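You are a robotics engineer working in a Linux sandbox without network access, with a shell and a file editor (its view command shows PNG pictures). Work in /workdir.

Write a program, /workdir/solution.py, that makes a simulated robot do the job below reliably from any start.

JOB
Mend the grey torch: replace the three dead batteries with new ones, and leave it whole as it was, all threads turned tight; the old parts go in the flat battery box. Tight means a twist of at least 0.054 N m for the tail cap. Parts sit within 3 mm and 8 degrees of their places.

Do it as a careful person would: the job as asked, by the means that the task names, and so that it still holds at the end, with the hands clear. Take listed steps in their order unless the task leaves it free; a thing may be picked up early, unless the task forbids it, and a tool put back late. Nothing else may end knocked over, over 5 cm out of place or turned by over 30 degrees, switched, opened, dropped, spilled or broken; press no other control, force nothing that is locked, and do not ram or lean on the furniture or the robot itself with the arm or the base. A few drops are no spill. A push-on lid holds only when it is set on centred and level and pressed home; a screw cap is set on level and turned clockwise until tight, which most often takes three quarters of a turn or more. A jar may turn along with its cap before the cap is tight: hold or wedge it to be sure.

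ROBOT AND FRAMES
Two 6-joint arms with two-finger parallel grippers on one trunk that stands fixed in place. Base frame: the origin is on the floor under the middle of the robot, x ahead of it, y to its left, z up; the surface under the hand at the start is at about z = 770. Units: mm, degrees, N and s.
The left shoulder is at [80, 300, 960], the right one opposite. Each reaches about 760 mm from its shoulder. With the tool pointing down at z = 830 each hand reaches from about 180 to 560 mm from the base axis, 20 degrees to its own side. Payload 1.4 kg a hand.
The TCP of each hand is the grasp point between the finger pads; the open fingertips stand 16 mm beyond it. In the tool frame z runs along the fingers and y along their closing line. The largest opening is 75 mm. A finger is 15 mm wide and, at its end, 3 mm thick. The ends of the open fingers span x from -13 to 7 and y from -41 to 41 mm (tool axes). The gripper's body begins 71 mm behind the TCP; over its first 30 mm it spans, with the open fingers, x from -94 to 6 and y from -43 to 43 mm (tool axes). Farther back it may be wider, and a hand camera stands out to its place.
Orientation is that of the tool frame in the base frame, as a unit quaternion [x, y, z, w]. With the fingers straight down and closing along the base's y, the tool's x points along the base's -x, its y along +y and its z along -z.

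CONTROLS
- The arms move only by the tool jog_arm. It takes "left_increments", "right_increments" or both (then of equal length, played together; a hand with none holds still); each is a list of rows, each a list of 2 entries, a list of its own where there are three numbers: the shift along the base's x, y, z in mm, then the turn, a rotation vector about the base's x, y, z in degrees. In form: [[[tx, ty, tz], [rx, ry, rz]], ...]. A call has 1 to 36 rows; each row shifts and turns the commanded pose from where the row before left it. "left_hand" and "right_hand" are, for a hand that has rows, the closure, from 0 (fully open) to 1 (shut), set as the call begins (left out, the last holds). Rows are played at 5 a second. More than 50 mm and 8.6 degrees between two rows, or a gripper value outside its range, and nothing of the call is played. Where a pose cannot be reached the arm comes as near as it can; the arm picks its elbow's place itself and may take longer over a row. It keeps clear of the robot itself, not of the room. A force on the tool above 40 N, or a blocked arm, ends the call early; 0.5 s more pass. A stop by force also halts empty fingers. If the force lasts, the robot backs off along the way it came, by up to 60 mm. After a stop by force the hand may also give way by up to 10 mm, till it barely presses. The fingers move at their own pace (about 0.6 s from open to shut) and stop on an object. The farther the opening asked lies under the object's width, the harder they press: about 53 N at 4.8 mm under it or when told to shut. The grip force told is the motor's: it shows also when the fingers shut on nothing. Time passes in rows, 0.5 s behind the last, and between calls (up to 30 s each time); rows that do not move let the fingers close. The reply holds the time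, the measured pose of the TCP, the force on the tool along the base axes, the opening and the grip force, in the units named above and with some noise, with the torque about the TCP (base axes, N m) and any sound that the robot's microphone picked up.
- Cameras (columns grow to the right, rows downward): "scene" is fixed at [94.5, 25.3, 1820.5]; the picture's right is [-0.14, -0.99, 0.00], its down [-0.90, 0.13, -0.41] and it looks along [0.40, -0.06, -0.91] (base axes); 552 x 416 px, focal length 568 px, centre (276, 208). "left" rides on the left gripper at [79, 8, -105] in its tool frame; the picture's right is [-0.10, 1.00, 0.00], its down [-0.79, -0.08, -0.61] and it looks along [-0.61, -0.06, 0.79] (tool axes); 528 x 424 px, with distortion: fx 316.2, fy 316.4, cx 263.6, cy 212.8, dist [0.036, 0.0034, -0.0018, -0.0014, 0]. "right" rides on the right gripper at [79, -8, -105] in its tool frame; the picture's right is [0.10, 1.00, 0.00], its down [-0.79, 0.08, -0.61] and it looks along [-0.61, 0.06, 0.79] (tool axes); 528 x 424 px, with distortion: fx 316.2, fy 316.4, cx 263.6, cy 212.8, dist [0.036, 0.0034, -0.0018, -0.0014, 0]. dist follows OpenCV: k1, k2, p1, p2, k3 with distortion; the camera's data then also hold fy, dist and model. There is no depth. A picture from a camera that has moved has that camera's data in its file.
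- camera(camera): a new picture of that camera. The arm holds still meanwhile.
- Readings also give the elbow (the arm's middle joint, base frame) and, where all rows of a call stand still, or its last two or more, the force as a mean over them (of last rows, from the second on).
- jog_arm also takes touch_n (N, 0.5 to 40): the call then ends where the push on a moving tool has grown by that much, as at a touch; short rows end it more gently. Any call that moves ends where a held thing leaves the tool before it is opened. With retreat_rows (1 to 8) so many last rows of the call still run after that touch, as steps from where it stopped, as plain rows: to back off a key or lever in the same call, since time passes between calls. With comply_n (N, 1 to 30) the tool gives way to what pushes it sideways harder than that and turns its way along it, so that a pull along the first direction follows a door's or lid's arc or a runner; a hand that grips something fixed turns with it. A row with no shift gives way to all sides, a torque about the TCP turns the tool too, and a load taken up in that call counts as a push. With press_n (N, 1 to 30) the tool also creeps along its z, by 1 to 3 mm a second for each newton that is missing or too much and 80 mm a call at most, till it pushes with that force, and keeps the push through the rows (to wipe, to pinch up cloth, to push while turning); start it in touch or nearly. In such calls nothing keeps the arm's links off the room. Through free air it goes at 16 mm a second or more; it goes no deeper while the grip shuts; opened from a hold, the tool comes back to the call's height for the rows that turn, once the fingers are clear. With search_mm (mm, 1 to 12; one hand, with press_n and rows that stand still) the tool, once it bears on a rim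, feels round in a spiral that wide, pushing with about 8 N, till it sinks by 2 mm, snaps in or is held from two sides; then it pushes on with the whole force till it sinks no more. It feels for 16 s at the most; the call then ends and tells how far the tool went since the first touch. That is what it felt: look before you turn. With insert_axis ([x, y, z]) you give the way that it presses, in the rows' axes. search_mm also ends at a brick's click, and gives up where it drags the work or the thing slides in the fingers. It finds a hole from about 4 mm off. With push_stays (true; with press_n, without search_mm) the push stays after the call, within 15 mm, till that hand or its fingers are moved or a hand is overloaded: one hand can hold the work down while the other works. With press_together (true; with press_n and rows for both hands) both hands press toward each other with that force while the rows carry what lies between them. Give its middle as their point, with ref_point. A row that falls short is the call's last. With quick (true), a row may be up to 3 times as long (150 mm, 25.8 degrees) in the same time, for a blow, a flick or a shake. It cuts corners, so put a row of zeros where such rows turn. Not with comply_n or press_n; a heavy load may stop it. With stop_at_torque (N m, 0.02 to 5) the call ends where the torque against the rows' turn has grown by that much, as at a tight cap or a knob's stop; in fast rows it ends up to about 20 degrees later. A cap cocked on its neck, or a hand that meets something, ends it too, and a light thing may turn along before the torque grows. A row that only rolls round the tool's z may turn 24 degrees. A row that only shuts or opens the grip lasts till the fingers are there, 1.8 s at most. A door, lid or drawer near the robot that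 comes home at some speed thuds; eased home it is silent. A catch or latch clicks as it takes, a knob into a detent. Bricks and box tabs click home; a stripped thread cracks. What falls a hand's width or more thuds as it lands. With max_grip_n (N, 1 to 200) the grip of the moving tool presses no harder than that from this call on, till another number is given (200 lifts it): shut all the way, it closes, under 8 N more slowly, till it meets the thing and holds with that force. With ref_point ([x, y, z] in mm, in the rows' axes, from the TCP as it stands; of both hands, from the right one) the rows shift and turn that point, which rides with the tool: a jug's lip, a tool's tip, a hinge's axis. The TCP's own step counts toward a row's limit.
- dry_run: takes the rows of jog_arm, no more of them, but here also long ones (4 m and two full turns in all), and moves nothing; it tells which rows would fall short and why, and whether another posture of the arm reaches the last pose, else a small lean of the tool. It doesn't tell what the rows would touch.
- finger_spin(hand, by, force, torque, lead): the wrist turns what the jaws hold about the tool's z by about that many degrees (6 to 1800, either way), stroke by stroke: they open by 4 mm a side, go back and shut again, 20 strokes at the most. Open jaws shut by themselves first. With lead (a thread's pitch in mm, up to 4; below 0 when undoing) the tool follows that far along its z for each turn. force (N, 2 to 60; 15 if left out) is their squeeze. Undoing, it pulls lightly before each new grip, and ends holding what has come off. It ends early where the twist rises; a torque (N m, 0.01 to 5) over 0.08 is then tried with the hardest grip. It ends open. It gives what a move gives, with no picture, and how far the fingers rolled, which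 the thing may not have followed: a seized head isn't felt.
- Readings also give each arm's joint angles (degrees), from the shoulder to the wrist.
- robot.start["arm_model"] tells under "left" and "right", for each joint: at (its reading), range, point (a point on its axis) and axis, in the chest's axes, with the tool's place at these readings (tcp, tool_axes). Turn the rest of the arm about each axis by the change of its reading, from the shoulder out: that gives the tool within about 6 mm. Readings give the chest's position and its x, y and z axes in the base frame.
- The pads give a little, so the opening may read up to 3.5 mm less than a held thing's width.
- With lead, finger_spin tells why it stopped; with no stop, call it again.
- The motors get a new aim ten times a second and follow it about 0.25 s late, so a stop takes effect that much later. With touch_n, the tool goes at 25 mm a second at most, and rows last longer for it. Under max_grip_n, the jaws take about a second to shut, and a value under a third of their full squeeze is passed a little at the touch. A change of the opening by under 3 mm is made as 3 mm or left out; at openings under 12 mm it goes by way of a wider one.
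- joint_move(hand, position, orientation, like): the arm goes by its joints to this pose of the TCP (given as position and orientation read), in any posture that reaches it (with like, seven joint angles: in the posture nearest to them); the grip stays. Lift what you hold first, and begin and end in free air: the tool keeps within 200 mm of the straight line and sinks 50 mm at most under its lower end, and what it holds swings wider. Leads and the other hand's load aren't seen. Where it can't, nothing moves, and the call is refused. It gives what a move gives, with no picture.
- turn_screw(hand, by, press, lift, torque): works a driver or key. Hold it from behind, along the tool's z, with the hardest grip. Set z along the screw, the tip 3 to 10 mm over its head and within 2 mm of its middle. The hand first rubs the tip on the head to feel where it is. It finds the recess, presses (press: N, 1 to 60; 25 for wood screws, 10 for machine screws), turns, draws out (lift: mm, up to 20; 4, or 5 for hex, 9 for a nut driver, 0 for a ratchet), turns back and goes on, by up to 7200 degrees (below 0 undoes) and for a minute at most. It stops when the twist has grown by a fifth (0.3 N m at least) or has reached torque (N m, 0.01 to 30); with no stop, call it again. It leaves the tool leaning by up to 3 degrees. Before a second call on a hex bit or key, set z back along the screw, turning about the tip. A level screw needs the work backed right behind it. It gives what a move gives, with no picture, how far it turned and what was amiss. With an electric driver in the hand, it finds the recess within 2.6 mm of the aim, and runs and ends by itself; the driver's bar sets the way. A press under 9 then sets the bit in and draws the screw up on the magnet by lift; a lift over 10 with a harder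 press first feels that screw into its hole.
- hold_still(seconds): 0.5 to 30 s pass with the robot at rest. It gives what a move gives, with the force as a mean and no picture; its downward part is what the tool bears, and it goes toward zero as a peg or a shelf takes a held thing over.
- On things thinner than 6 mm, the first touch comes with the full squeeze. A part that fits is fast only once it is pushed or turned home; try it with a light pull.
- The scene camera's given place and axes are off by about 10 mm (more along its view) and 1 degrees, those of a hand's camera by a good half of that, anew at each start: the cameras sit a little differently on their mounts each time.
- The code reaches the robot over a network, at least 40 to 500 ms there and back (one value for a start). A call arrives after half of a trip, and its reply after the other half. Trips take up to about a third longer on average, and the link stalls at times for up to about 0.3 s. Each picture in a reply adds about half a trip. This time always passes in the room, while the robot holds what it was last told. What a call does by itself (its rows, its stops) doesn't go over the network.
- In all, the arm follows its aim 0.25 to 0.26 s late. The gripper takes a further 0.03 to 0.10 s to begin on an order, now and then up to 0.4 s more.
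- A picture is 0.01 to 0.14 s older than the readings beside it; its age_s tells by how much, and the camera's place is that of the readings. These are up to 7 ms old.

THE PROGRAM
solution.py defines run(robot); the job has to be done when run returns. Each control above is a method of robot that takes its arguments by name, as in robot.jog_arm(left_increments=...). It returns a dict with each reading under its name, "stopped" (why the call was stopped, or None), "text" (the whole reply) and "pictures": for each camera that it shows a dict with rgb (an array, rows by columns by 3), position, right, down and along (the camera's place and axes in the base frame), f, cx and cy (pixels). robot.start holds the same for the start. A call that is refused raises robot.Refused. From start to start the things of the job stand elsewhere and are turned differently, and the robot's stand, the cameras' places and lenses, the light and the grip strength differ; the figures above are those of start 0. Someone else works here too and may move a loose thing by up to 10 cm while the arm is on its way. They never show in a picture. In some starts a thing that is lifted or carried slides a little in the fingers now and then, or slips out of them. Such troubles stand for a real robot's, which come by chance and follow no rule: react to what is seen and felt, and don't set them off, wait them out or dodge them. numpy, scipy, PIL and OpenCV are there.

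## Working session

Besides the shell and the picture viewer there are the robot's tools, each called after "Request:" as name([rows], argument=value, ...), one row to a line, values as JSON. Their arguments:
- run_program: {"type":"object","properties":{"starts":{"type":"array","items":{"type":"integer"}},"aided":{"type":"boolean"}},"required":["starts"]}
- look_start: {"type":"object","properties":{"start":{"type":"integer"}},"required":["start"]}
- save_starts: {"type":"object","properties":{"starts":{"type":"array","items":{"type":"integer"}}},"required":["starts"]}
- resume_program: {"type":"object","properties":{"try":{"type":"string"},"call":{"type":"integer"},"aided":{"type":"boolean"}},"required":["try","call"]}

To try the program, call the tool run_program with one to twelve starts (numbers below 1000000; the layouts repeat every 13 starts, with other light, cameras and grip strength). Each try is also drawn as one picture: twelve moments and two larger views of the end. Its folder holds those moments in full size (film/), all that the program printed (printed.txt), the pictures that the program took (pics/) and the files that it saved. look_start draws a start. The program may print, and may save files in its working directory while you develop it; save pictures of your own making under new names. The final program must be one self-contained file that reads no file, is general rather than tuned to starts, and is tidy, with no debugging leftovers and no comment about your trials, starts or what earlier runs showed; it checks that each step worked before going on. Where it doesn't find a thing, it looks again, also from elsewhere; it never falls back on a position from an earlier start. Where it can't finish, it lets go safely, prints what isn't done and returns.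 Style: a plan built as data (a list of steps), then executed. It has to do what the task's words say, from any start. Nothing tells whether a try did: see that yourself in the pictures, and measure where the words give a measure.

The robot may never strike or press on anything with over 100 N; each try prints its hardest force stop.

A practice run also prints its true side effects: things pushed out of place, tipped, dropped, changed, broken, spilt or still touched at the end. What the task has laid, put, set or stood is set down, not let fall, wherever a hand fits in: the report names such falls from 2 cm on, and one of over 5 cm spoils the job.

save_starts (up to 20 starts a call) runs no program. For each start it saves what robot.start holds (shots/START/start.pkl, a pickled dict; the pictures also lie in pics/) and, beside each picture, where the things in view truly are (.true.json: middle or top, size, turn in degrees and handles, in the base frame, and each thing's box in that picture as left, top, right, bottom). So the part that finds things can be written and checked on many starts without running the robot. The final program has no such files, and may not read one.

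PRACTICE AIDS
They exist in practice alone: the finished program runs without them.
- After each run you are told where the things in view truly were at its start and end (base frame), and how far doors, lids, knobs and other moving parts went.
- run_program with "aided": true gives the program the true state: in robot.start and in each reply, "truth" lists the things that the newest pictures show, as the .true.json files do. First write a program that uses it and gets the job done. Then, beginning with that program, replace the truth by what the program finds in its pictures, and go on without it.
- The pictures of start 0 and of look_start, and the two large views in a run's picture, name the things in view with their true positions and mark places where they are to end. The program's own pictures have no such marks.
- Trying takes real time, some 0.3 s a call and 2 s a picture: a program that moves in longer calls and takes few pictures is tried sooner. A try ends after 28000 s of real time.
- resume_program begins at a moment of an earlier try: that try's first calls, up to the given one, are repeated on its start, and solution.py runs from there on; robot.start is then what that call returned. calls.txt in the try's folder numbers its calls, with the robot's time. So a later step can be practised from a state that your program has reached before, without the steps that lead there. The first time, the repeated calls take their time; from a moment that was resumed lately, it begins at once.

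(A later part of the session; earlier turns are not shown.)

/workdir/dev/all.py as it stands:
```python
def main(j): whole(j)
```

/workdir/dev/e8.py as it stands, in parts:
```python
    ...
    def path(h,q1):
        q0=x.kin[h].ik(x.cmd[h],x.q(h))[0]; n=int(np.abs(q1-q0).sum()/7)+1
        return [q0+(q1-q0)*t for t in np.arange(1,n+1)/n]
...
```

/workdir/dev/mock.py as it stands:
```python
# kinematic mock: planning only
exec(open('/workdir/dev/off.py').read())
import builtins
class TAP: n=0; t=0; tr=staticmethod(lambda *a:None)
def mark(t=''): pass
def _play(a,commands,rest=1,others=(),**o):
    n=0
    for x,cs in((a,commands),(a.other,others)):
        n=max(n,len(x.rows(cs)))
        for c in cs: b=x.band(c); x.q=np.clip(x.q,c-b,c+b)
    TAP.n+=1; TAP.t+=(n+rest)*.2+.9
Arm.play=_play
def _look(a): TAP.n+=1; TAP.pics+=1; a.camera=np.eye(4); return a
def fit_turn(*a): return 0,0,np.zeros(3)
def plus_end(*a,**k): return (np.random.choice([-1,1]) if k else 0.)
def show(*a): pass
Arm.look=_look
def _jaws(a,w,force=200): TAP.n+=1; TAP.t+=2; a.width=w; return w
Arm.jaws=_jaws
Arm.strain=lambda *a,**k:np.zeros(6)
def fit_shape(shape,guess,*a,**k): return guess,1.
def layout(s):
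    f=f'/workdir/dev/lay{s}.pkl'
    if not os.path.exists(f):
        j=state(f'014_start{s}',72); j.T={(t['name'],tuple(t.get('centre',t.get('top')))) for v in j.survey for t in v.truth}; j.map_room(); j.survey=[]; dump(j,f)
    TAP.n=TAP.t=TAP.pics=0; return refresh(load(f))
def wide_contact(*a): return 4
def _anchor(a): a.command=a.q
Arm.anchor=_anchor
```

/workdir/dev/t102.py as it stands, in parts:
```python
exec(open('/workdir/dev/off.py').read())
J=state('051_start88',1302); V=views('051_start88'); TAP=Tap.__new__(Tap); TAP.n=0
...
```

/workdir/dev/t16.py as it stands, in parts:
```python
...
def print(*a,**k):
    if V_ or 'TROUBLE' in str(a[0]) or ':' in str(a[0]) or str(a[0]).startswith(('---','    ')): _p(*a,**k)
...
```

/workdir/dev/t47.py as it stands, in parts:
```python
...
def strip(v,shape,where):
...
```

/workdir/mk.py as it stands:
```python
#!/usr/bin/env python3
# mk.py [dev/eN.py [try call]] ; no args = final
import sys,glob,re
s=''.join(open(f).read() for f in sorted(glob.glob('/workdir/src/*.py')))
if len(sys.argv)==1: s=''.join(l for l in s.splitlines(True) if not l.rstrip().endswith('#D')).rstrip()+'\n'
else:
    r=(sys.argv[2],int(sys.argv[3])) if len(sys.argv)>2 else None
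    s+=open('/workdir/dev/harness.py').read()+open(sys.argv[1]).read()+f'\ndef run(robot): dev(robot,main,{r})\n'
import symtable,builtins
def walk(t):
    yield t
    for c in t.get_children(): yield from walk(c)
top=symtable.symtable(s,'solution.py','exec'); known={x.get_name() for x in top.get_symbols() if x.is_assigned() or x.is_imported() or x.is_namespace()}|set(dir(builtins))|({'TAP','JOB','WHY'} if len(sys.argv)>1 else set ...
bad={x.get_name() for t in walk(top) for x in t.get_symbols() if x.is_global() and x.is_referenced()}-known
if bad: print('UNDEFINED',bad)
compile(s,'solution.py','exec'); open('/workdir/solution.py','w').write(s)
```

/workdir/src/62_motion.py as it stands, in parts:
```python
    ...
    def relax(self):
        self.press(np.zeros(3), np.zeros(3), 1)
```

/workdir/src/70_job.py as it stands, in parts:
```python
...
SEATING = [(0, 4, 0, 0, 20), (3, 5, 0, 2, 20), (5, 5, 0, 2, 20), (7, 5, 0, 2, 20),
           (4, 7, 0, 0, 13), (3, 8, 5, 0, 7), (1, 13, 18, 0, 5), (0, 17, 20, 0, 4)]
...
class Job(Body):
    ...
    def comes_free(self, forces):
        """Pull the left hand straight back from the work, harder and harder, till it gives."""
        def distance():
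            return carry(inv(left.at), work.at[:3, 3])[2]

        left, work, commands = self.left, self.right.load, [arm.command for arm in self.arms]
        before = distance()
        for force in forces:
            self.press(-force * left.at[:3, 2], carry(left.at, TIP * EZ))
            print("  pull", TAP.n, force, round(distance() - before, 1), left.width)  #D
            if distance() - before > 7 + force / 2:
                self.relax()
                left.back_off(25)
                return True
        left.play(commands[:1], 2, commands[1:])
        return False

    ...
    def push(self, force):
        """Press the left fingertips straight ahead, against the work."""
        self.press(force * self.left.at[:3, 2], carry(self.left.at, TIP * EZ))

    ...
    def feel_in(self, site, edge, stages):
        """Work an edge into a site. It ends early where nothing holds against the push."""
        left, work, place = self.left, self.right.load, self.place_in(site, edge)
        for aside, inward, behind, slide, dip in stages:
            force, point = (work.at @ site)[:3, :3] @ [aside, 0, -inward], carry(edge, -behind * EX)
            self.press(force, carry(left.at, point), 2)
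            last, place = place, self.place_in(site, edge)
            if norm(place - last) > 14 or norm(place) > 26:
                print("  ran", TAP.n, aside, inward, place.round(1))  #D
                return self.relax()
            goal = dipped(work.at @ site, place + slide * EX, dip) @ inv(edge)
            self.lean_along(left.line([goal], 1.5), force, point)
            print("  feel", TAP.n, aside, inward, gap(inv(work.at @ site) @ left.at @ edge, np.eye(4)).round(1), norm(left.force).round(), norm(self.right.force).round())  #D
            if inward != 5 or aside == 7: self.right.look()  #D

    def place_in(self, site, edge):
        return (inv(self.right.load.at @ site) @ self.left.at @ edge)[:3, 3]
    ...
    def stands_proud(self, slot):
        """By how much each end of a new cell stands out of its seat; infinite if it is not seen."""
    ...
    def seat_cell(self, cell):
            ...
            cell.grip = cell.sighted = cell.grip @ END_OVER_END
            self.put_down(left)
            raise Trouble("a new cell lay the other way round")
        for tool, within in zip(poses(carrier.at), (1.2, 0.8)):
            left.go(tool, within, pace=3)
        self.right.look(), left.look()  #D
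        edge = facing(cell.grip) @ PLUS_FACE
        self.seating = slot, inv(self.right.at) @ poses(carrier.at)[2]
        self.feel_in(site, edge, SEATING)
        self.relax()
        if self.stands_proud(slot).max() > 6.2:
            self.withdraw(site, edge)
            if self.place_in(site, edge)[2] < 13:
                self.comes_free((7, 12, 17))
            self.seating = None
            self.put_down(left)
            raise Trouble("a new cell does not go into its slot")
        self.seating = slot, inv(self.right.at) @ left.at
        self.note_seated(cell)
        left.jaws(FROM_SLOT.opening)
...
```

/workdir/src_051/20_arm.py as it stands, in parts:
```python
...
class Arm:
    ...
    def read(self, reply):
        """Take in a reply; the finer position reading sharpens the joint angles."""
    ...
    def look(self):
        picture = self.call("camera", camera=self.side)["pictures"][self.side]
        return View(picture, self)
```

```bash
cd /workdir; python3 - <<'E'
import glob,re
for f in sorted(glob.glob('runs/04[9]_*/log.txt')+glob.glob('runs/05[01]_*/log.txt')):
    L=open(f).read().split('\n')
    for i,l in enumerate(L):
        if l.startswith('  proud'):
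            # previous feel/ran
            j=i-1
            while j>0 and not L[j].startswith(('  feel','  ran','  push','  proud')): j-=1
            if L[j].startswith(('  feel','  ran')):
                k=i+1; ring=''
                while k<len(L) and k<i+3:
                    if L[k].startswith('  ring'): ring=L[k]; break
                    k+=1
                tr=any('does not go into its slot' in x for x in L[i:i+14])
                print(f[5:16],L[j].strip()[:60],'|',l.strip()[6:],'|',ring.strip()[:40],'BAD' if tr else '')
E
```

```text
049_start52 feel 417 0 17 [ -1.2   1.4 -10.7   0.4   3.6  -0.7] 21.0 14. | 420 [ -0.7   0.2 -19.7   0.8   0.2  20.3] 1.1 [1.2, 1.5] | ring [ 0.74 -0.01] 
049_start52 feel 613 0 17 [-0.2  1.2 -9.3  0.5  3.1 -1.3] 21.0 18.0 | 616 [ -1.2  -0.  -17.7   0.   -0.   22.3] 0.72 [1.5, 1.2] | ring [0.7 0. ] 
049_start52 feel 926 0 17 [-0.2  2.1 -7.7 -0.4  3.6 -0.2] 20.0 16.0 | 929 [ -3.7   0.2 -18.1  -1.8   0.1  21.9] 0.29 [1.5, 1.2] | ring [ 0.03 -0.02] BAD
049_start52 feel 987 0 17 [-1.1  1.7 -7.7 -0.5  2.6 -0.7] 22.0 17.0 | 990 [  1.9   0.  -17.5   0.6   0.1  22.5] 0.54 [1.6, 1.2] | ring [ 0.53 -0.01] 
049_start53 feel 492 0 17 [  2.5   2.5 -12.    0.2   2.9  -0.1] 19.0 16. | 495 [ -0.2   0.1 -18.3   0.8   0.1  21.7] 1.06 [1.5, 1.2] | ring [ 0.67 -0.01] 
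049_start53 feel 868 0 17 [ 1.4 -0.7 -9.3  0.   3.6 -0.3] 20.0 14.0 | 871 [  0.5   0.3 -17.5   3.3   0.3  22.4] 0.91 [1.7, 1.2] | ring [ 0.6  -0.01] 
049_start54 feel 396 0 17 [ 3.9 -2.8 -4.5 -0.3  3.3  0.3] 15.0 18.0 | 399 [  0.4  -0.1 -17.7   0.7  -0.1  22.3] 1.0 [1.4, 1.2] | ring [ 0.25 -0.  ] 
049_start55 feel 408 0 17 [-3.2  3.1 -5.1  0.3  3.7  0.4] 17.0 15.0 | 411 [ -0.7  -0.1 -17.2  -0.6  -0.2  22.8] 0.52 [1.2, 1.5] | ring [ 0.47 -0.02] 
049_start55 feel 589 0 17 [-6.8  0.9 -7.2 -0.   2.5  0.1] 20.0 17.0 | 592 [ -3.2  -0.1 -19.9   1.   -0.2  19.9] 0.81 [1.5, 1.2] | ring [ 0.7  -0.02] 
049_start55 feel 784 0 17 [-4.2  1.6 -6.3 -0.3  2.7  0.3] 18.0 16.0 | 787 [  1.   -0.1 -17.6   1.2  -0.1  22.4] 1.01 [1.2, 1.7] | ring [ 0.57 -0.01] 
049_start60 feel 400 0 17 [-1.8  0.5 -6.6  0.   3.1  0.1] 20.0 16.0 | 403 [ -0.5   0.  -18.    0.2  -0.   22. ] 1.18 [1.3] | ring [ 0.61 -0.02] 
049_start60 feel 615 0 17 [-0.1  1.1 -6.   0.1  2.7 -0.3] 13.0 15.0 | 618 [  0.9   0.1 -20.   -0.3   0.1  20. ] 0.77 [1.3, 1.6] | ring [ 0.42 -0.03] 
049_start60 feel 792 0 17 [-1.8  1.6 -7.9 -0.5  2.7 -0.1] 19.0 16.0 | 795 [ -0.1   0.4 -19.6   1.1   0.3  20.4] 1.1 [1.5, 1.2] | ring [0.46 0.  ] 
049_start61 feel 404 0 17 [ 1.8 -0.2 -4.4 -0.   2.1 -0.4] 13.0 17.0 | 407 [  0.5  -0.1 -17.7   0.   -0.1  22.3] 1.03 [1.5, 1.2] | ring [0.4  0.01] 
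049_start61 feel 594 0 17 [ 0.5  0.6 -3.7 -0.1  2.7 -0.8] 15.0 19.0 | 597 [ -0.   -0.3 -20.   -0.   -0.3  20. ] 0.77 [1.4, 1.2] | ring [0.6  0.01] 
049_start61 feel 815 0 17 [ 3.   1.4 -5.3  0.8  2.3 -0.3] 20.0 16.0 | 818 [  4.8  -0.2 -17.9   5.2  -0.3  22.1] 0.76 [1.2, 1.5] | ring [ 0.48 -0.01] 
049_start62 feel 416 0 17 [-1.9  0.4 -9.1  0.2  4.2  0. ] 17.0 17.0 | 419 [ -0.1   0.3 -19.2   0.1   0.3  20.8] 1.17 [1.2, 1.4] | ring [ 0.61 -0.04] 
049_start62 feel 605 0 17 [-0.   1.1 -8.  -0.2  2.5 -0.3] 19.0 15.0 | 608 [ -2.4   0.2 -18.5   0.4   0.2  21.4] 0.76 [1.6, 1.2] | ring [ 0.42 -0.02] 
049_start62 feel 785 0 17 [  0.4   2.1 -10.1   0.3   4.4   0.1] 21.0 16. | 788 [ -0.1  -0.  -20.4   0.2  -0.   19.6] 0.66 [1.5, 1.2] | ring [0.43 0.  ] 
049_start63 feel 406 0 17 [-2.9  0.5 -5.2  0.   3.6  0.4] 18.0 17.0 | 409 [  2.4  -0.1 -18.1   2.2  -0.1  21.9] 0.65 [1.2, 1.6] | ring [ 0.55 -0.  ] 
049_start63 feel 589 0 17 [-3.4  1.5 -6.5 -0.2  3.7  0.1] 17.0 18.0 | 592 [ -0.   -0.  -18.6   0.2   0.   21.4] 0.82 [1.5, 1.2] | ring [0.22 0.  ] 
049_start63 feel 871 0 17 [-4.7  2.6 -0.1 -0.1  3.2 -0.3] 18.0 19.0 | 874 [  3.6   0.4 -20.1   6.6   0.4  19.7] 0.79 [1.7, 1.2] | ring [ 0.81 -0.01] BAD
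049_start63 feel 936 0 17 [-1.5  1.9 -3.3 -0.7  2.2  0.6] 17.0 19.0 | 939 [  5.1   0.2 -19.6   6.6   0.2  20.4] 0.97 [1.5, 1.2] | ring [ 0.85 -0.01] BAD
049_start63 feel 990 0 17 [-1.7  1.2 -5.6 -0.   2.8  0.4] 18.0 19.0 | 993 [  5.3  -0.  -19.9   7.1  -0.   20.1] 1.04 [1.2, 1.5] | ring [ 0.85 -0.01] BAD
049_start63 feel 1047 0 17 [-1.1  2.  -5.3 -0.2  3.1  0.6] 18.0 17.0 | 1050 [  4.4   0.3 -18.8   6.3   0.3  21.1] 0.96 [1.2, 1.6] | ring [ 0.86 -0.02] BAD
049_start63 feel 1104 0 17 [-3.2  1.4 -3.  -0.3  2.7  0.2] 15.0 17.0 | 1107 [  5.5  -0.1 -19.7   7.7  -0.1  20.2] 0.82 [1.2, 1.5] | ring [ 0.82 -0.01] BAD
049_start63 feel 1162 0 17 [-2.5  1.4 -0.8  0.1  2.2  0.1] 16.0 18.0 | 1165 [  5.5  -0.1 -19.2   8.7  -0.1  20.7] 0.72 [1.2, 1.6] | ring [ 0.82 -0.01] BAD
049_start63 feel 1221 0 17 [-3.5  4.  -1.3 -0.7  2.3  0.1] 18.0 18.0 | 1224 [  6.2  -0.5 -19.1   9.1  -0.4  20.8] 0.81 [1.2, 1.5] | ring [ 0.78 -0.01] BAD
049_start63 ran 1271 5 5 [ 18.7 -10.4   0.7] | 1274 [  2.3  -0.1 -17.    2.   -0.1  23. ] 0.34 [1.2, -0.0] | ring [-0.09 -0.  ] BAD
049_start64 feel 431 0 17 [-0.1 -0.3 -9.5  0.   4.  -0.5] 22.0 17.0 | 434 [ -0.3   0.1 -20.1   1.1   0.   19.9] 1.28 [1.6, 1.2] | ring [ 0.77 -0.  ] 
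049_start64 feel 643 0 17 [ 2.4 -0.9 -8.9  0.   2.6 -0.5] 20.0 17.0 | 646 [ -1.1  -0.1 -17.7   0.5  -0.   22.3] 0.48 [1.6, 1.2] | ring [0.71 0.15] 
049_start64 feel 893 0 17 [-5.3  0.2 -8.4 -0.1  3.8 -0.8] 20.0 19.0 | 896 [  0.2   0.  -21.3   0.8  -0.   18.7] 0.7 [1.2, 1.5] | ring [ 0.8  -0.02] 
050_start65 feel 425 0 17 [-1.5  0.1 -8.4 -0.1  3.9  0.2] 18.0 17.0 | 428 [  2.    0.  -19.4   1.7   0.   20.6] 0.54 [1.5, 1.2] | ring [-0.   -0.03] BAD
050_start65 feel 514 0 17 [-0.9  1.4 -7.4 -0.   4.5 -0.5] 17.0 17.0 | 517 [  1.7  -0.  -19.8   0.4  -0.   20.2] 0.94 [1.2, 1.8] | ring [ 0.72 -0.04] 
050_start65 feel 700 0 17 [ 0.2  2.2 -7.2  0.1  5.  -0.3] 18.0 16.0 | 703 [  0.6  -0.  -18.9   0.3  -0.   21.1] 0.98 [1.6, 1.2] | ring [ 0.72 -0.02] 
050_start65 feel 899 0 17 [ 0.1  1.7 -7.8  0.2  5.3  0.1] 21.0 19.0 | 902 [  0.1  -0.1 -19.    1.1  -0.1  21. ] 0.88 [1.5, 1.2] | ring [ 0.48 -0.01] 
050_start66 feel 398 0 17 [-2.8 -0.  -7.   0.   4.9 -0.2] 21.0 18.0 | 401 [  1.8  -0.3 -18.5   1.4  -0.3  21.5] 0.78 [1.6, 1.2] | ring [ 0.64 -0.03] 
050_start66 feel 581 0 17 [ 3.4  1.1 -9.6  0.5  4.5  0.3] 18.0 15.0 | 584 [ -0.7   0.2 -18.9  -0.4   0.2  21.1] 1.04 [1.2, 1.4] | ring [0.69 0.01] 
050_start66 feel 761 0 17 [  0.3  -1.  -10.8   0.1   4.7  -0.4] 19.0 17. | 764 [ -0.7   0.2 -18.8   1.1   0.2  21.1] 0.98 [1.5, 1.2] | ring [0.5  0.02] 
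050_start67 feel 404 0 17 [ 2.9  1.3 -6.6  0.9  4.9 -0.6] 19.0 16.0 | 407 [ -0.8  -0.2 -18.    1.5  -0.2  21.9] 0.84 [1.5, 1.2] | ring [ 0.55 -0.02] 
050_start67 feel 596 0 17 [ 4.9  2.7 -7.4  0.4  5.1  0.1] 18.0 18.0 | 599 [  1.2  -0.  -19.6   1.1  -0.   20.4] 0.88 [1.2, 1.6] | ring [ 0.56 -0.02] 
050_start67 feel 798 0 17 [-5.1  0.3 -5.9  0.1  5.2 -0.1] 20.0 19.0 | 801 [  0.2   0.5 -18.9   0.5   0.5  21.1] 1.03 [1.2, 1.6] | ring [ 0.8  -0.01] 
050_start69 feel 415 0 17 [-4.8  1.4 -5.8  0.5  4.8  0.4] 19.0 13.0 | 418 [ -0.   -0.1 -19.2   1.   -0.1  20.8] 1.0 [1.5, 1.2] | ring [ 0.7  -0.01] 
050_start69 feel 614 0 17 [-3.7  0.4 -5.   1.3  4.   0.5] 19.0 18.0 | 617 [  0.6   0.1 -17.8   1.7   0.1  22.2] 1.28 [1.6, 1.2] | ring [ 0.64 -0.01] 
050_start69 feel 822 0 17 [ 1.1 -0.5 -8.5  0.1  4.4 -0.1] 19.0 14.0 | 825 [ -0.2   0.2 -19.2   0.8   0.2  20.8] 1.21 [1.2, 1.5] | ring [ 0.75 -0.01] 
050_start70 feel 467 0 17 [ -0.2   0.2 -13.7   0.3   5.2  -0.5] 20.0 14. | 470 [  3.1   0.2 -19.3   3.4   0.2  20.7] 1.31 [1.5, 1.2] | ring [ 0.82 -0.  ] 
050_start70 feel 671 0 17 [ -0.    2.3 -15.8   0.6   5.4  -0.5] 20.0 17. | 674 [ -2.3   0.2 -18.8   0.2   0.2  21.1] 1.08 [1.5, 1.2] | ring [ 0.76 -0.02] 
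050_start70 feel 886 0 17 [ -0.9   0.7 -13.6   0.4   4.4  -0.9] 20.0 13. | 889 [ -1.3   0.1 -19.3  -0.5   0.1  20.7] 1.17 [1.5, 1.2] | ring [ 0.81 -0.01] 
050_start73 feel 398 0 17 [ 0.9  0.9 -9.7  0.5  5.1  0.1] 19.0 13.0 | 401 [  1.3   0.1 -19.3   0.3   0.1  20.7] 1.14 [1.2, 1.7] | ring [ 0.66 -0.01] 
050_start73 feel 585 0 17 [-0.9 -0.5 -7.4  0.   4.5  0.2] 20.0 17.0 | 588 [  0.9   0.4 -18.9   1.    0.4  21.1] 1.04 [1.7, 1.2] | ring [0.77 0.03] 
050_start73 feel 783 0 17 [  1.7   2.9 -10.5   0.4   4.3  -0.1] 21.0 14. | 786 [  0.1   0.2 -19.1  -0.2   0.2  20.9] 1.13 [1.5, 1.2] | ring [ 0.72 -0.02] 
050_start76 feel 412 0 17 [ 1.9  1.8 -9.2 -0.1  5.2  0.1] 18.0 15.0 | 415 [  0.4   0.  -18.7   1.7   0.   21.3] 1.24 [1.2, 1.5] | ring [ 0.81 -0.01] 
050_start76 feel 600 0 17 [ 2.9 -1.3 -8.6 -0.1  4.2 -0.3] 18.0 17.0 | 603 [ -2.4   0.1 -17.6  -0.8   0.1  22.3] 0.32 [1.6, 1.2] | ring [0.64 0.12] BAD
050_start76 feel 690 0 17 [ 4.1 -1.8 -6.8 -0.3  6.6 -0.6] 18.0 18.0 | 693 [  0.5   0.1 -18.1   0.1   0.1  21.8] 0.72 [2.1, 1.2] | ring [0.75 0.08] 
050_start76 feel 873 0 17 [ -4.7   2.3 -10.2  -0.3   5.4   0.1] 17.0 16. | 876 [  2.8  -0.2 -19.6   3.8  -0.2  20.4] 0.74 [1.6, 1.2] | ring [ 0.41 -0.02] 
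050_start77 feel 429 0 17 [ 9.2  0.1 -5.6  1.7  3.8 -1.3] 19.0 20.0 | 432 [  0.5  -0.2 -18.7   0.2  -0.2  21.3] 1.08 [1.2, 1.5] | ring [ 0.65 -0.02] 
050_start77 feel 630 0 17 [ 1.4  0.3 -3.1  0.9  5.5  0.2] 19.0 20.0 | 633 [  1.2  -0.1 -18.1   2.6  -0.1  21.8] 1.25 [1.2, 1.6] | ring [ 0.75 -0.02] 
050_start77 feel 837 0 17 [-2.1  0.3 -5.6 -0.3  5.3 -0.2] 20.0 19.0 | 840 [  1.    0.3 -18.6   1.2   0.3  21.4] 1.09 [1.2, 1.6] | ring [0.79 0.02] 
051_start80 feel 405 0 17 [ 2.2  0.7 -6.2 -0.4  4.2 -0.3] 14.0 15.0 | 408 [  0.3  -0.2 -17.5   0.5  -0.2  22.5] 0.73 [1.5, 1.2] | ring [0.35 0.03] 
051_start80 feel 590 0 17 [ 2.6  1.5 -6.2  0.3  4.9  0.3] 20.0 19.0 | 593 [  0.2  -0.1 -17.8   2.5  -0.1  22.2] 1.09 [1.2, 1.7] | ring [ 0.67 -0.  ] 
051_start80 feel 779 0 17 [ -6.    1.5 -10.5   0.2   5.9  -0.5] 19.0 17. | 782 [ -1.    0.1 -19.7   0.5   0.1  20.2] 1.24 [1.2, 1.5] | ring [ 0.76 -0.02] 
051_start81 feel 407 0 17 [ 0.1  1.1 -7.5 -0.3  4.4  0.1] 19.0 15.0 | 410 [  1.7   0.1 -18.6   1.9   0.2  21.4] 1.21 [1.5, 1.2] | ring [ 0.71 -0.01] 
051_start81 feel 583 0 17 [ 1.1  2.6 -8.5 -0.3  4.2 -0. ] 19.0 16.0 | 586 [  0.1   0.  -18.3   1.3  -0.   21.7] 1.13 [1.2, 1.9] | ring [ 0.63 -0.01] 
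051_start81 feel 759 0 17 [-3.6 -0.  -7.2 -0.1  5.7  0.4] 19.0 12.0 | 762 [ -1.1  -0.2 -18.7   1.2  -0.3  21.2] 1.09 [1.2, 1.6] | ring [0.46 0.04] 
051_start83 feel 521 0 17 [ -6.    0.5 -14.    0.7   5.3  -0.8] 21.0 16. | 524 [ -1.3  -0.  -18.5  -0.8   0.   21.5] 1.13 [1.5, 1.2] | ring [ 0.44 -0.03] 
051_start83 feel 717 0 17 [-3.8  1.9 -8.1  0.1  4.8  0.2] 22.0 16.0 | 720 [  0.2  -0.1 -18.3   0.3  -0.2  21.7] 1.3 [1.7, 1.2] | ring [ 0.7  -0.01] 
051_start83 feel 905 0 17 [-4.3  0.5 -9.   0.2  4.6 -0.4] 19.0 18.0 | 908 [  1.   -0.1 -19.5  -0.8  -0.1  20.4] 1.16 [1.6, 1.2] | ring [ 0.58 -0.  ] 
051_start84 feel 470 0 17 [-1.1  2.2 -9.9  0.2  4.3  0.2] 17.0 15.0 | 473 [ -1.1   0.1 -18.    0.8   0.1  22. ] 1.08 [1.6, 1.2] | ring [ 0.72 -0.01] 
051_start84 feel 666 0 17 [ 2.6  1.2 -9.1  0.1  4.9 -0.5] 19.0 17.0 | 669 [  0.3   0.2 -18.    0.6   0.2  22. ] 1.11 [1.2, 1.5] | ring [0.17 0.14] BAD
051_start84 feel 746 0 17 [ 0.9  1.6 -8.8  0.   5.2 -0. ] 17.0 16.0 | 749 [ -3.    0.1 -18.   -0.6   0.1  21.9] 0.53 [1.5, 1.2] | ring [0.72 0.08] 
051_start84 feel 937 0 17 [ -0.9   1.2 -12.6   0.1   4.3  -0. ] 19.0 16. | 940 [ -0.5   0.2 -18.5   1.    0.2  21.5] 1.13 [1.5, 1.2] | ring [ 0.66 -0.02] 
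051_start85 feel 392 0 17 [ 3.   0.9 -5.4 -0.4  4.6 -0.1] 15.0 13.0 | 395 [  1.4  -0.1 -18.1   1.9  -0.1  21.9] 0.81 [1.2, 1.7] | ring [ 0.5  -0.02] 
051_start85 feel 710 0 17 [ -1.9   2.1 -10.1   0.2   5.2  -0.8] 20.0 14. | 713 [  0.1   0.2 -18.9   0.8   0.2  21.1] 1.12 [1.2, 1.5] | ring [ 0.71 -0.02] 
051_start85 feel 894 0 17 [ 2.4  2.5 -8.9  0.5  4.5 -0.3] 17.0 17.0 | 897 [  1.9  -0.1 -19.2   1.8  -0.1  20.8] 0.76 [1.4, 1.2] | ring [ 0.53 -0.04] 
051_start86 feel 427 0 17 [ 0.8 -0.  -9.8  0.3  4.3 -0.3] 20.0 15.0 | 430 [ -0.3   0.1 -18.3   0.7   0.1  21.7] 1.39 [1.2, 1.5] | ring [ 0.63 -0.01] 
051_start86 feel 618 0 17 [ 3.8 -0.5 -8.3 -0.   4.3  0.1] 19.0 16.0 | 621 [  2.3   0.2 -19.    0.1   0.2  20.9] 1.25 [1.2, 2.0] | ring [0.76 0.24] 
051_start86 feel 804 0 17 [ 2.5 -1.6 -8.1  0.2  4.6 -0.3] 20.0 17.0 | 807 [  0.8   0.2 -18.7   0.7   0.2  21.3] 1.24 [1.2, 1.6] | ring [ 0.68 -0.  ] 
051_start87 feel 404 0 17 [ 2.7 -0.2 -5.4 -0.2  4.4 -0.6] 13.0 13.0 | 407 [  2.1  -0.1 -17.9  -2.4  -0.1  21.8] 0.77 [1.2, 1.9] | ring [0.15 0.02] 
051_start87 feel 583 0 17 [ 2.7  1.8 -5.2 -0.2  4.6 -0.9] 14.0 12.0 | 586 [  1.2  -0.2 -19.   -0.3  -0.2  21. ] 0.98 [1.7, 1.2] | ring [0.6  0.01] 
051_start87 feel 788 0 17 [-0.5  2.5 -6.5  0.3  4.6  0.1] 18.0 18.0 | 791 [  0.3  -0.1 -18.4   1.   -0.1  21.6] 1.07 [1.2, 1.5] | ring [ 0.8  -0.01] 
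051_start88 feel 418 0 17 [-0.5  2.6 -9.1  0.   5.4 -0.1] 18.0 12.0 | 421 [ -1.    0.1 -19.4  -0.8   0.1  20.6] 0.95 [1.5, 1.2] | ring [ 0.32 -0.03] 
051_start88 feel 618 0 17 [-1.6  1.6 -9.4  0.4  5.2 -0.5] 18.0 18.0 | 621 [ -1.2   0.1 -18.3   1.8   0.1  21.6] 1.17 [1.5, 1.2] | ring [ 0.64 -0.05] 
051_start88 feel 883 0 17 [ 1.1  0.6 -9.7 -0.5  5.8 -0.2] 19.0 18.0 | 886 [ -0.5   0.1 -19.2   1.5   0.1  20.7] 1.01 [1.2, 1.7] | ring [ 0.54 -0.02] 
051_start89 feel 403 0 17 [-3.   1.9 -9.3 -0.1  5.2  0.2] 19.0 13.0 | 406 [ -1.3  -0.1 -18.6   1.   -0.2  21.3] 1.11 [1.2, 1.5] | ring [ 0.4  -0.01] 
051_start89 feel 591 0 17 [ 1.7  1.2 -4.3 -0.5  4.7  0.2] 17.0 16.0 | 594 [  2.1   0.2 -18.1   1.7   0.2  21.9] 0.86 [1.2, 1.6] | ring [ 0.71 -0.01] 
051_start89 feel 778 0 17 [ -1.5   1.2 -12.1  -0.6   5.5  -0.5] 21.0 18. | 781 [ -2.9  -0.3 -19.1  -2.9  -0.3  20.9] 0.16 [1.5, 1.2] | ring [ 0.02 -0.01] BAD
051_start89 ran 849 5 5 [ 74.4  -0.9 -12.6] | 852 [  2.4  -0.1 -16.8   7.5  -0.1  22.9] 0.45 [1.2, -0.0] | ring [-0.  0.] BAD
051_start89 feel 924 0 17 [-1.6 -1.3 -6.7 -0.   4.2  0. ] 18.0 17.0 | 927 [ -0.4  -0.1 -18.9   0.7  -0.1  21.1] 0.62 [1.6, 1.2] | ring [ 0.81 -0.01] 
```

```bash
cd /workdir; grep -n "def plus_end" -A32 src/45_shapes.py
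```

```text
188:def plus_end(cell, view, in_slot=False):
189-    """Above 0 if the ring that is printed near a cell's plus end lies up the pose's z axis.
190-    A cell in a slot is looked at more on its bare side, where the x axis points."""
191-    facing = azimuth(carry(inv(cell), view.camera[:3, 3])) * (0.7 if in_slot else 1)
192-    heights = np.outer([1, -1], np.arange(8, 15.5, 0.5))[..., None] + [-2.5, 0, 2.5]
193-    skin = 5.2 * heading(facing + np.arange(-36, 37, 6)) + heights[..., None, None] * EZ
194-    green = sample(view.tone[..., 1], view.project(carry(cell, skin)))
195-    steps = green[:, :, 1:2] - green[:, :, ::2]
196-    ring = np.percentile([steps.min(2), -steps.max(2)], 20, axis=-1).max((0, 2))
197-    print("  ring", ring)  #D
198-    return ring[0] - ring[1]
199-
200-
201-def wide_contact(end, view, reach):
202-    """How clearly the wide contact on the carrier's tail end shows, within reach of a pose."""
203-    square = frame(end[:3, 3], view.camera[:3, 3] - end[:3, 3], view.camera[:3, 0])
204-    middles = carry(square, grid(*[np.arange(-reach, reach + 0.1, 0.25)] * 2, [0]))
205-    ways = heading(np.r_[0:360:15]) @ end[:3, :3].T
206-    rings = [sample(view.tone[..., 0], view.project(middles[:, None] + radius * ways))
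207-             for radius in (8.5, 6.3, 3.7, 1.5)]
208-    outside, rim, inside = np.diff(rings, axis=0)
209-    return np.percentile(rim - np.abs(outside) - np.abs(inside), 25, axis=1).max()
210-
211-
212-def cross_section(shape, turns, distance):
213-    """What an eye out on the x axis sees across the carrier, for each of its turns: 0 for
214-    nothing, 1 to 3 for the fins, less a half for their rims, 4 for red and 5 for white."""
215-    parts = [(1.07 * (x + 1j * y), 4.8, 4 + (paint == "white"))
216-             for x, y, _, _, _, paint in shape.rods if paint]
217-    parts += [(out * np.exp(1j * np.radians(fin)), 0.55, number - 0.5 * (out == 11))
218-              for number, fin in enumerate(shape.fins, 1) for out in np.arange(0.5, 11.1, 0.5)]
219-    centres, radii, labels = map(np.array, zip(*parts))
220-    rays = np.exp(1j * np.arctan2(np.arange(-14, 14.1, 0.25), -distance))
```

```bash
cd /workdir; python3 - <<'E'
import sys
sys.path.insert(0,'/workdir/dev'); from ed import *
sub('70','''        """Work an edge into a site. It ends early where nothing holds against the push."""''','''        """Work an edge into a site. Tells whether something held against the push throughout."""''',
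'''                return self.relax()
''','''                self.relax()
                return False
''',
'''            if inward != 5 or aside == 7: self.right.look()  #D
''','''            if inward != 5 or aside == 7: self.right.look()  #D
        return True
''',
'''        self.feel_in(site, edge, SEATING)
        self.relax()
        if self.stands_proud(slot).max() > 6.2:
''','''        held = self.feel_in(site, edge, SEATING)
        self.relax()
        proud = self.stands_proud(slot).max()
        if proud > 6.2 and (np.isfinite(proud) or not held):      # the fingers may hide the cell
''')
E
python3 - <<'E'
import glob,re
n=0
for f in sorted(glob.glob('/workdir/runs/04[9]_*/log.txt')+glob.glob('/workdir/runs/05[01]_*/log.txt')):
    L=open(f).read().split('\n')
    for i,l in enumerate(L):
        if l.startswith('  proud'):
            j=i-1
            while j>0 and not L[j].startswith(('  feel','  ran','  push','  proud')): j-=1
            if L[j].startswith(('  push',)):
                n+=1
                ring=[x for x in L[i+1:i+3] if x.startswith('  ring')]
                r=[float(x) for x in ring[0][8:-1].split()] if ring else [0,0]
                m=re.match(r'  proud (\d+) \[(.*?)\] ([\d.]+)',l); e=[float(x) for x in m[2].split()]; s=float(m[3])
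                if s<0.7 or r[0]-r[1]<0.3 or max(e[0],e[3])>1.1: print(f[14:25],l.strip(),r)
print(n)
E
```

```text
049_start54 proud 614 [ -6.   -0.1 -19.8  -6.2  -0.1  20.2] 0.61 [1.2, -0.0] [-0.04, -0.02]
049_start54 proud 624 [ -4.1   0.1 -19.3  -3.9   0.   20.7] 0.47 [1.2, -0.0] [-0.02, -0.07]
049_start54 proud 634 [ -3.9  -0.  -19.4  -4.   -0.   20.6] 0.47 [1.2, -0.0] [-0.02, -0.12]
051_start89 proud 942 [ -1.2  -0.1 -18.9  -1.2  -0.1  21.1] 0.63 [1.2, 1.3] [0.75, -0.01]
78
```

```bash
cd /workdir; cat src/62_motion.py src/60_robot.py
```

```text
    # -- keeping clear

    def clearance(self, postures, width=None, touched=None):
        """The room left around arms in the given postures, many at once. With touched, a list
        of things that are worked on, the fingers may meet those, the table and each other."""
        balls = [arm.balls(q, arm.width if width is None or arm.load else width, arm.load)
                 for arm, q in postures.items()]
        resting = [place_balls(thing.at, thing.shape.balls) for thing in self.things
                   if thing.holder is None and thing not in (touched or [])]
        gaps, recoil = [], 10 * (touched is not None and len(balls) == 2)
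        for (body, tips), q in zip(balls, postures.values()):
            for part in (body, tips) if np.ndim(q) > 1 else ():
                gaps.append((self.room.distance(part[..., :3]) - part[..., 3]).min(-1))
                gaps += [ball_gap(part, np.vstack(resting)) - recoil] if resting else []
                if part is body or touched is None:
                    gaps.append((part[..., 2] - part[..., 3]).min(-1) - self.room.top)
        if len(balls) == 2:
            pairs = list(itertools.product(*balls))
            gaps += [ball_gap(*pair) for pair in (pairs if touched is None else pairs[:3])]
            gaps.append(ball_gap(*(body[..., :7, :] for body, _ in balls)) - FOREARMS_APART)
        return np.min(gaps, 0)

    def choose(self, ranges, lay_out, width, touched, what):
        """The values within ranges that suit best.

        lay_out(*values) gives, for many values at once, a cost and a list of moments, each
        a dict of tool poses by arm. All moments have to be in reach and clear."""
        def rate(values):
            cost, moments = lay_out(*values.T)
            moments = [{arm: arm.inverse(tool) for arm, tool in each.items()} for each in moments]
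            margin = np.min([np.minimum(arm.margin(q), WRIST_SWING - np.abs(q[:, 4] - 90))
                             for each in moments for arm, q in each.items()], 0)
            way = sum(norm(q - arm.q) for arm, q in moments[0].items())
            cost = cost + shortfall(margin, 3, 14) + way / 300
            total = np.full(len(values), np.inf)
            for batch in np.array_split(np.argsort(cost), len(values) // 100):
                if cost[batch[0]] < np.sort(total)[9]:
                    room = np.min([self.clearance({arm: q[batch] for arm, q in each.items()},
                                                  width, touched) for each in moments], 0)
                    total[batch] = cost[batch] + shortfall(room + self.squeeze, 1, 16)
            return total

        (low, high), random = np.array(ranges, float).T, self.random
        values = random.uniform(low, high, (min(200 * 3 ** len(ranges), 12000), len(ranges)))
        for scatter in (0.08, 0.05, 0.025, 0.012, 0):
            total = rate(values)
            best = values[np.argsort(total)[:10]]
            nearby = best + scatter * (high - low) * random.normal(size=(40,) + best.shape)
            values = np.clip(np.vstack([best, *nearby]), low, high)
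        print("  choose", what, best[0], round(total.min(), 2))  #D
        globals()["WHY"] = lambda v=best[0]: explain(self, lay_out, v, width, touched)  #D
        if total.min() >= UNFIT:
            WHY()  #D
            raise OutOfReach(f"there is no room or reach to {what}")
        return best[0]

    def travel(self, arm, goal):
        """Go to a pose through free air, by way of other postures where need be."""
        def route(*stops):
            stops = [start, *stops, end]
            return np.array([q for a, b in zip(stops, stops[1:]) for q in [a] + arm.swing(b, a)])

        def mouth_up(path):
            tools = arm.forward(path)
            axes = (tools @ arm.load.grip)[:, :3, 2]
            lifts = np.maximum(angle(axes, EZ) - 86, 0)[:, None] * unit(np.cross(axes, EZ))
            return arm.inverse(pose(tools[:, :3, 3], turn(lifts) @ tools[:, :3, :3]))

        def keeps(values, ample, way):
            """Whether values are ample, or grow along the way from either end."""
            needed = np.minimum(values[0] + way, values[-1] + way[-1] - way)
            return (values + 2 > np.minimum(needed, ample)).all()

        def is_free(path, ample):
            path = np.linspace(path[:-1], path[1:], 3, axis=1).reshape(-1, 6)
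            room = self.clearance({arm: path, arm.other: arm.other.true_q})
            way = np.r_[0, np.cumsum(norm(np.diff(path, axis=0)))]
            return (keeps(room, ample, 0.7 * way) and keeps(arm.margin(path), 3, 0.05 * way)
                    and np.diff(way).max() < 15)

        start, end, random = arm.true_q, arm.solve(goal), self.random
        escapes = [[arm.inverse(moved(back(tool, away), [0, arm.sign * aside, rise]))
                    for away, aside, rise in grid([0, 40], [0, 50], [0, 40, 90])]
                   for tool in (arm.at, goal)]
        paths = [route()] + [route(*stops) for stops in itertools.product(*escapes)]
        for scatter in np.linspace(8, 30, 500):
            middle = random.normal(random.dirichlet([1, 1, 1]) @ [start, end, HOME], scatter)
            paths.append(route(random.choice(escapes[0]), middle, random.choice(escapes[1])))
        for hanging in random.normal(HOME[:5], [20, 10, 10, 10, 10], (100, 5)):
            paths.append(route(random.choice(escapes[0]), np.r_[hanging, start[5]],
                               np.r_[hanging, end[5]], random.choice(escapes[1])))
        paths.sort(key=len)
        spills = arm.load is not None and arm.load.spills
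        path = next((path for ample in (22, 6) for path in (map(mouth_up, paths) if spills else paths)
                     if is_free(path, ample)), None)
        if path is None:
            print("    way", start.round(), end.round(), self.clearance({arm: route(), arm.other: arm.other.true_q}).round())  #D
            raise Trouble(f"the {arm.side} hand finds no free way")
        arm.follow(path[1:], 3)

    def make_way(self, arm, *goals):
        """Take an arm out of the way of the other one, which is to take the given poses."""
        def gaps(q):
            mine = np.concatenate(arm.balls(q, arm.width, arm.load), -2)
            return np.array([ball_gap(balls, busy.reshape(-1, 4)) for balls in mine])

        busy = np.hstack(arm.other.balls(arm.other.inverse(np.array(goals)), 50, arm.other.load))
        if gaps(arm.true_q[None]) > 45:
            return
        if arm.load is None:
            return self.travel(arm, arm.forward(HOME))

        def aside(x, y, z, yaw):
            return pose(np.stack([x, y, z], -1), turn(np.multiply.outer(yaw, EZ)) @ arm.at[:3, :3])

        def lay_out(*values):
            tool = aside(*values)
            return (shortfall(gaps(arm.inverse(tool)), 45, 60) + self.room.peril(tool[:, :3, 3])
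                    + norm(tool[:, :3, 3] - arm.at[:3, 3]) / 200), [{arm: tool}]

        self.travel(arm, aside(*self.choose([(200, 480), (-350, 350), (850, 980), (-60, 60)],
                                            lay_out, None, None, "make way")))

    def tilt_together(self, about, degrees):
        """Turn both hands as one, so that the z axis of the pose about rises, and back again.
        Toward the end the left hand draws away along that axis, to make up for its lag."""
        left, right = self.arms
        middle, start, beside = pose(about[:3, 3]), right.at, left.at
        for share, away in (0.15, 0), (0.45, 0), (0.75, 0), (1, 0), (0.7, 0), (0.35, 2), (0, 9):
            relative = inv(start) @ moved(beside, away * about[:3, 2])
            tilt = spin(share * degrees * unit(np.cross(about[:3, 2], EZ)))
            goal = middle @ tilt @ inv(middle) @ start
            path = right.line([goal], 4)
            left.play(left.leading(left.solve(right.forward(path) @ relative)), 2,
                      right.leading(path))
            print("  tilt", TAP.n, gap(inv(right.at) @ left.at, relative))  #D
            right.bias = right.bias + 0.7 * (path[-1] - right.true_q)      # its load drags it down
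            left.settle(right.at @ relative, 2.5)

    def press(self, force, point, rows=3):
        """Have the left hand push on what the right one holds, and that one push back."""
        left, right = (np.linspace(arm.command, arm.q + arm.bias
                                   + arm.strain(arm.true_q, arm.sign * force, point), rows + 1)[1:]
                       for arm in self.arms)
        self.left.play(left, 2, right)

    def relax(self):
        self.press(np.zeros(3), np.zeros(3), 1)

# ---------------------------------------------------------------- the robot as a whole

HOME = np.array([-4.0, 3, 108, 69, 90, -4])
# Joint angles, the same for either arm, from which the camera sees the middle of the table.
SURVEY = [[55, 5, 80, 75, 105, -5], [0, 10, 110, 55, 45, -95], [5, -20, 85, 65, 80, -60],
          [50, 15, 100, 40, 115, -95], [45, 0, 145, -25, 105, -105], [50, -5, 130, 10, 125, 15],
          [55, 15, 100, 35, 125, 45], [50, 5, 105, 35, 115, 70], [60, 10, 90, 60, 130, 35],
          [55, 15, 90, 60, 125, 70], [40, 25, 70, 75, 100, 75], [0, 15, 75, 80, 50, 50],
          [5, 5, 135, -20, 45, 70], [0, 20, 80, 75, 55, 15]]
GAZE = frame([79, 0, -105], heading(180, 65), EX)           # a line of sight past the fingers
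FOREARMS_APART = 24                                        # the robot lets them come no nearer
WRIST_SWING = 76                                           # a straighter wrist cannot push well
UNFIT = 100
FOUND = 0.3                                                # edges this strong show a thing,
CELL_FOUND = 0.75                                          # and a brightly coloured one


def shortfall(value, least, ample):
    """A cost that is nil for an ample value, and makes one under the least unfit."""
    lack = np.maximum(ample - value, 0) / (ample - least)
    return np.where(lack > 1, UNFIT + lack, 3 * lack ** 2)


def tips_above(level, tool, width):
    """A cost for fingertips that come down to a level."""
    tips = grid([-6, 5], [-width / 2 - 3, width / 2 + 3], [TIP])
    return shortfall(carry(tool, tips)[..., 2].min(-1) - level, 0, 2)


def no_cost(*_):
    return 0


class Body:
    """Both arms, and the link to the robot."""

    def __init__(self, robot):
        self.robot = robot
        self.arms = [Arm(self.call, robot.start, side) for side in ("left", "right")]
        self.left, self.right = self.arms
        self.left.other, self.right.other = self.right, self.left
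        self.survey, self.room = [], None
        self.things, self.missing = [], set()      # the loose things, and those to be sought
        self.squeeze = 0                           # mm of room that may be done without
        self.random = np.random.default_rng(0)

    def call(self, name, **options):
        try:
            reply = getattr(self.robot, name)(**options)
        except self.robot.Refused as refusal:
            raise Trouble(f"the robot refuses: {refusal}") from refusal
        if "left_position" in reply:
            for arm in self.arms:
                arm.read(reply)
        return reply

    def calibrate(self):
        """Find how the cameras sit on the hands and by how much the joints read wrong."""
        self.survey = []
        for arm in self.arms:
            arm.go(arm.forward(HOME))
            arm.go(frame([400, 320 * arm.sign, 1060], heading(0, -12), -EZ))
            views = []
            for width in (25, 75):
                arm.jaws(width)
                views.append(arm.look())
            arm.mount, misfit = fit_mount(arm, views)
            print(arm.side, "mount", gap(arm.mount, arm.read_mount), misfit)  #D
            arm.follow(arm.swing(HOME), 0)
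            for q in SURVEY:
                arm.follow(arm.swing(q), 4)
                self.survey.append(arm.look())
            arm.follow(arm.swing(HOME))
        misfit = fit_offsets(self.arms, self.survey)
        print("offsets", self.left.offset, self.right.offset, misfit)  #D

    def map_room(self):
        patch = grid(range(330, 460, 6), range(-20, 200, 6), [TABLE_Z])
        for arm in self.arms:
            views = [view for view in self.survey if view.side == arm.side]
            tones = consensus([view.values(view.tone, patch) for view in views])
            tones = tones[np.argsort(tones.sum(1))]
            arm.ground = np.median(tones[len(tones) // 6:len(tones) * 2 // 3], 0)
            for view in views:
                view.ground = arm.ground
        self.room = Room(self.survey)
```

```bash
cd /workdir; python3 dev/t16.py 3 | tail -2; rm -rf src_052; cp -r src src_052; ./mk.py dev/all.py; rm -f STOP; df -h /workdir | tail -1
```

```text
--- 3 228.0
34.6 1105 601 194 torch off [-1.  0.  3.]
/dev/vda        252G  7.4G   74G  10% /
```

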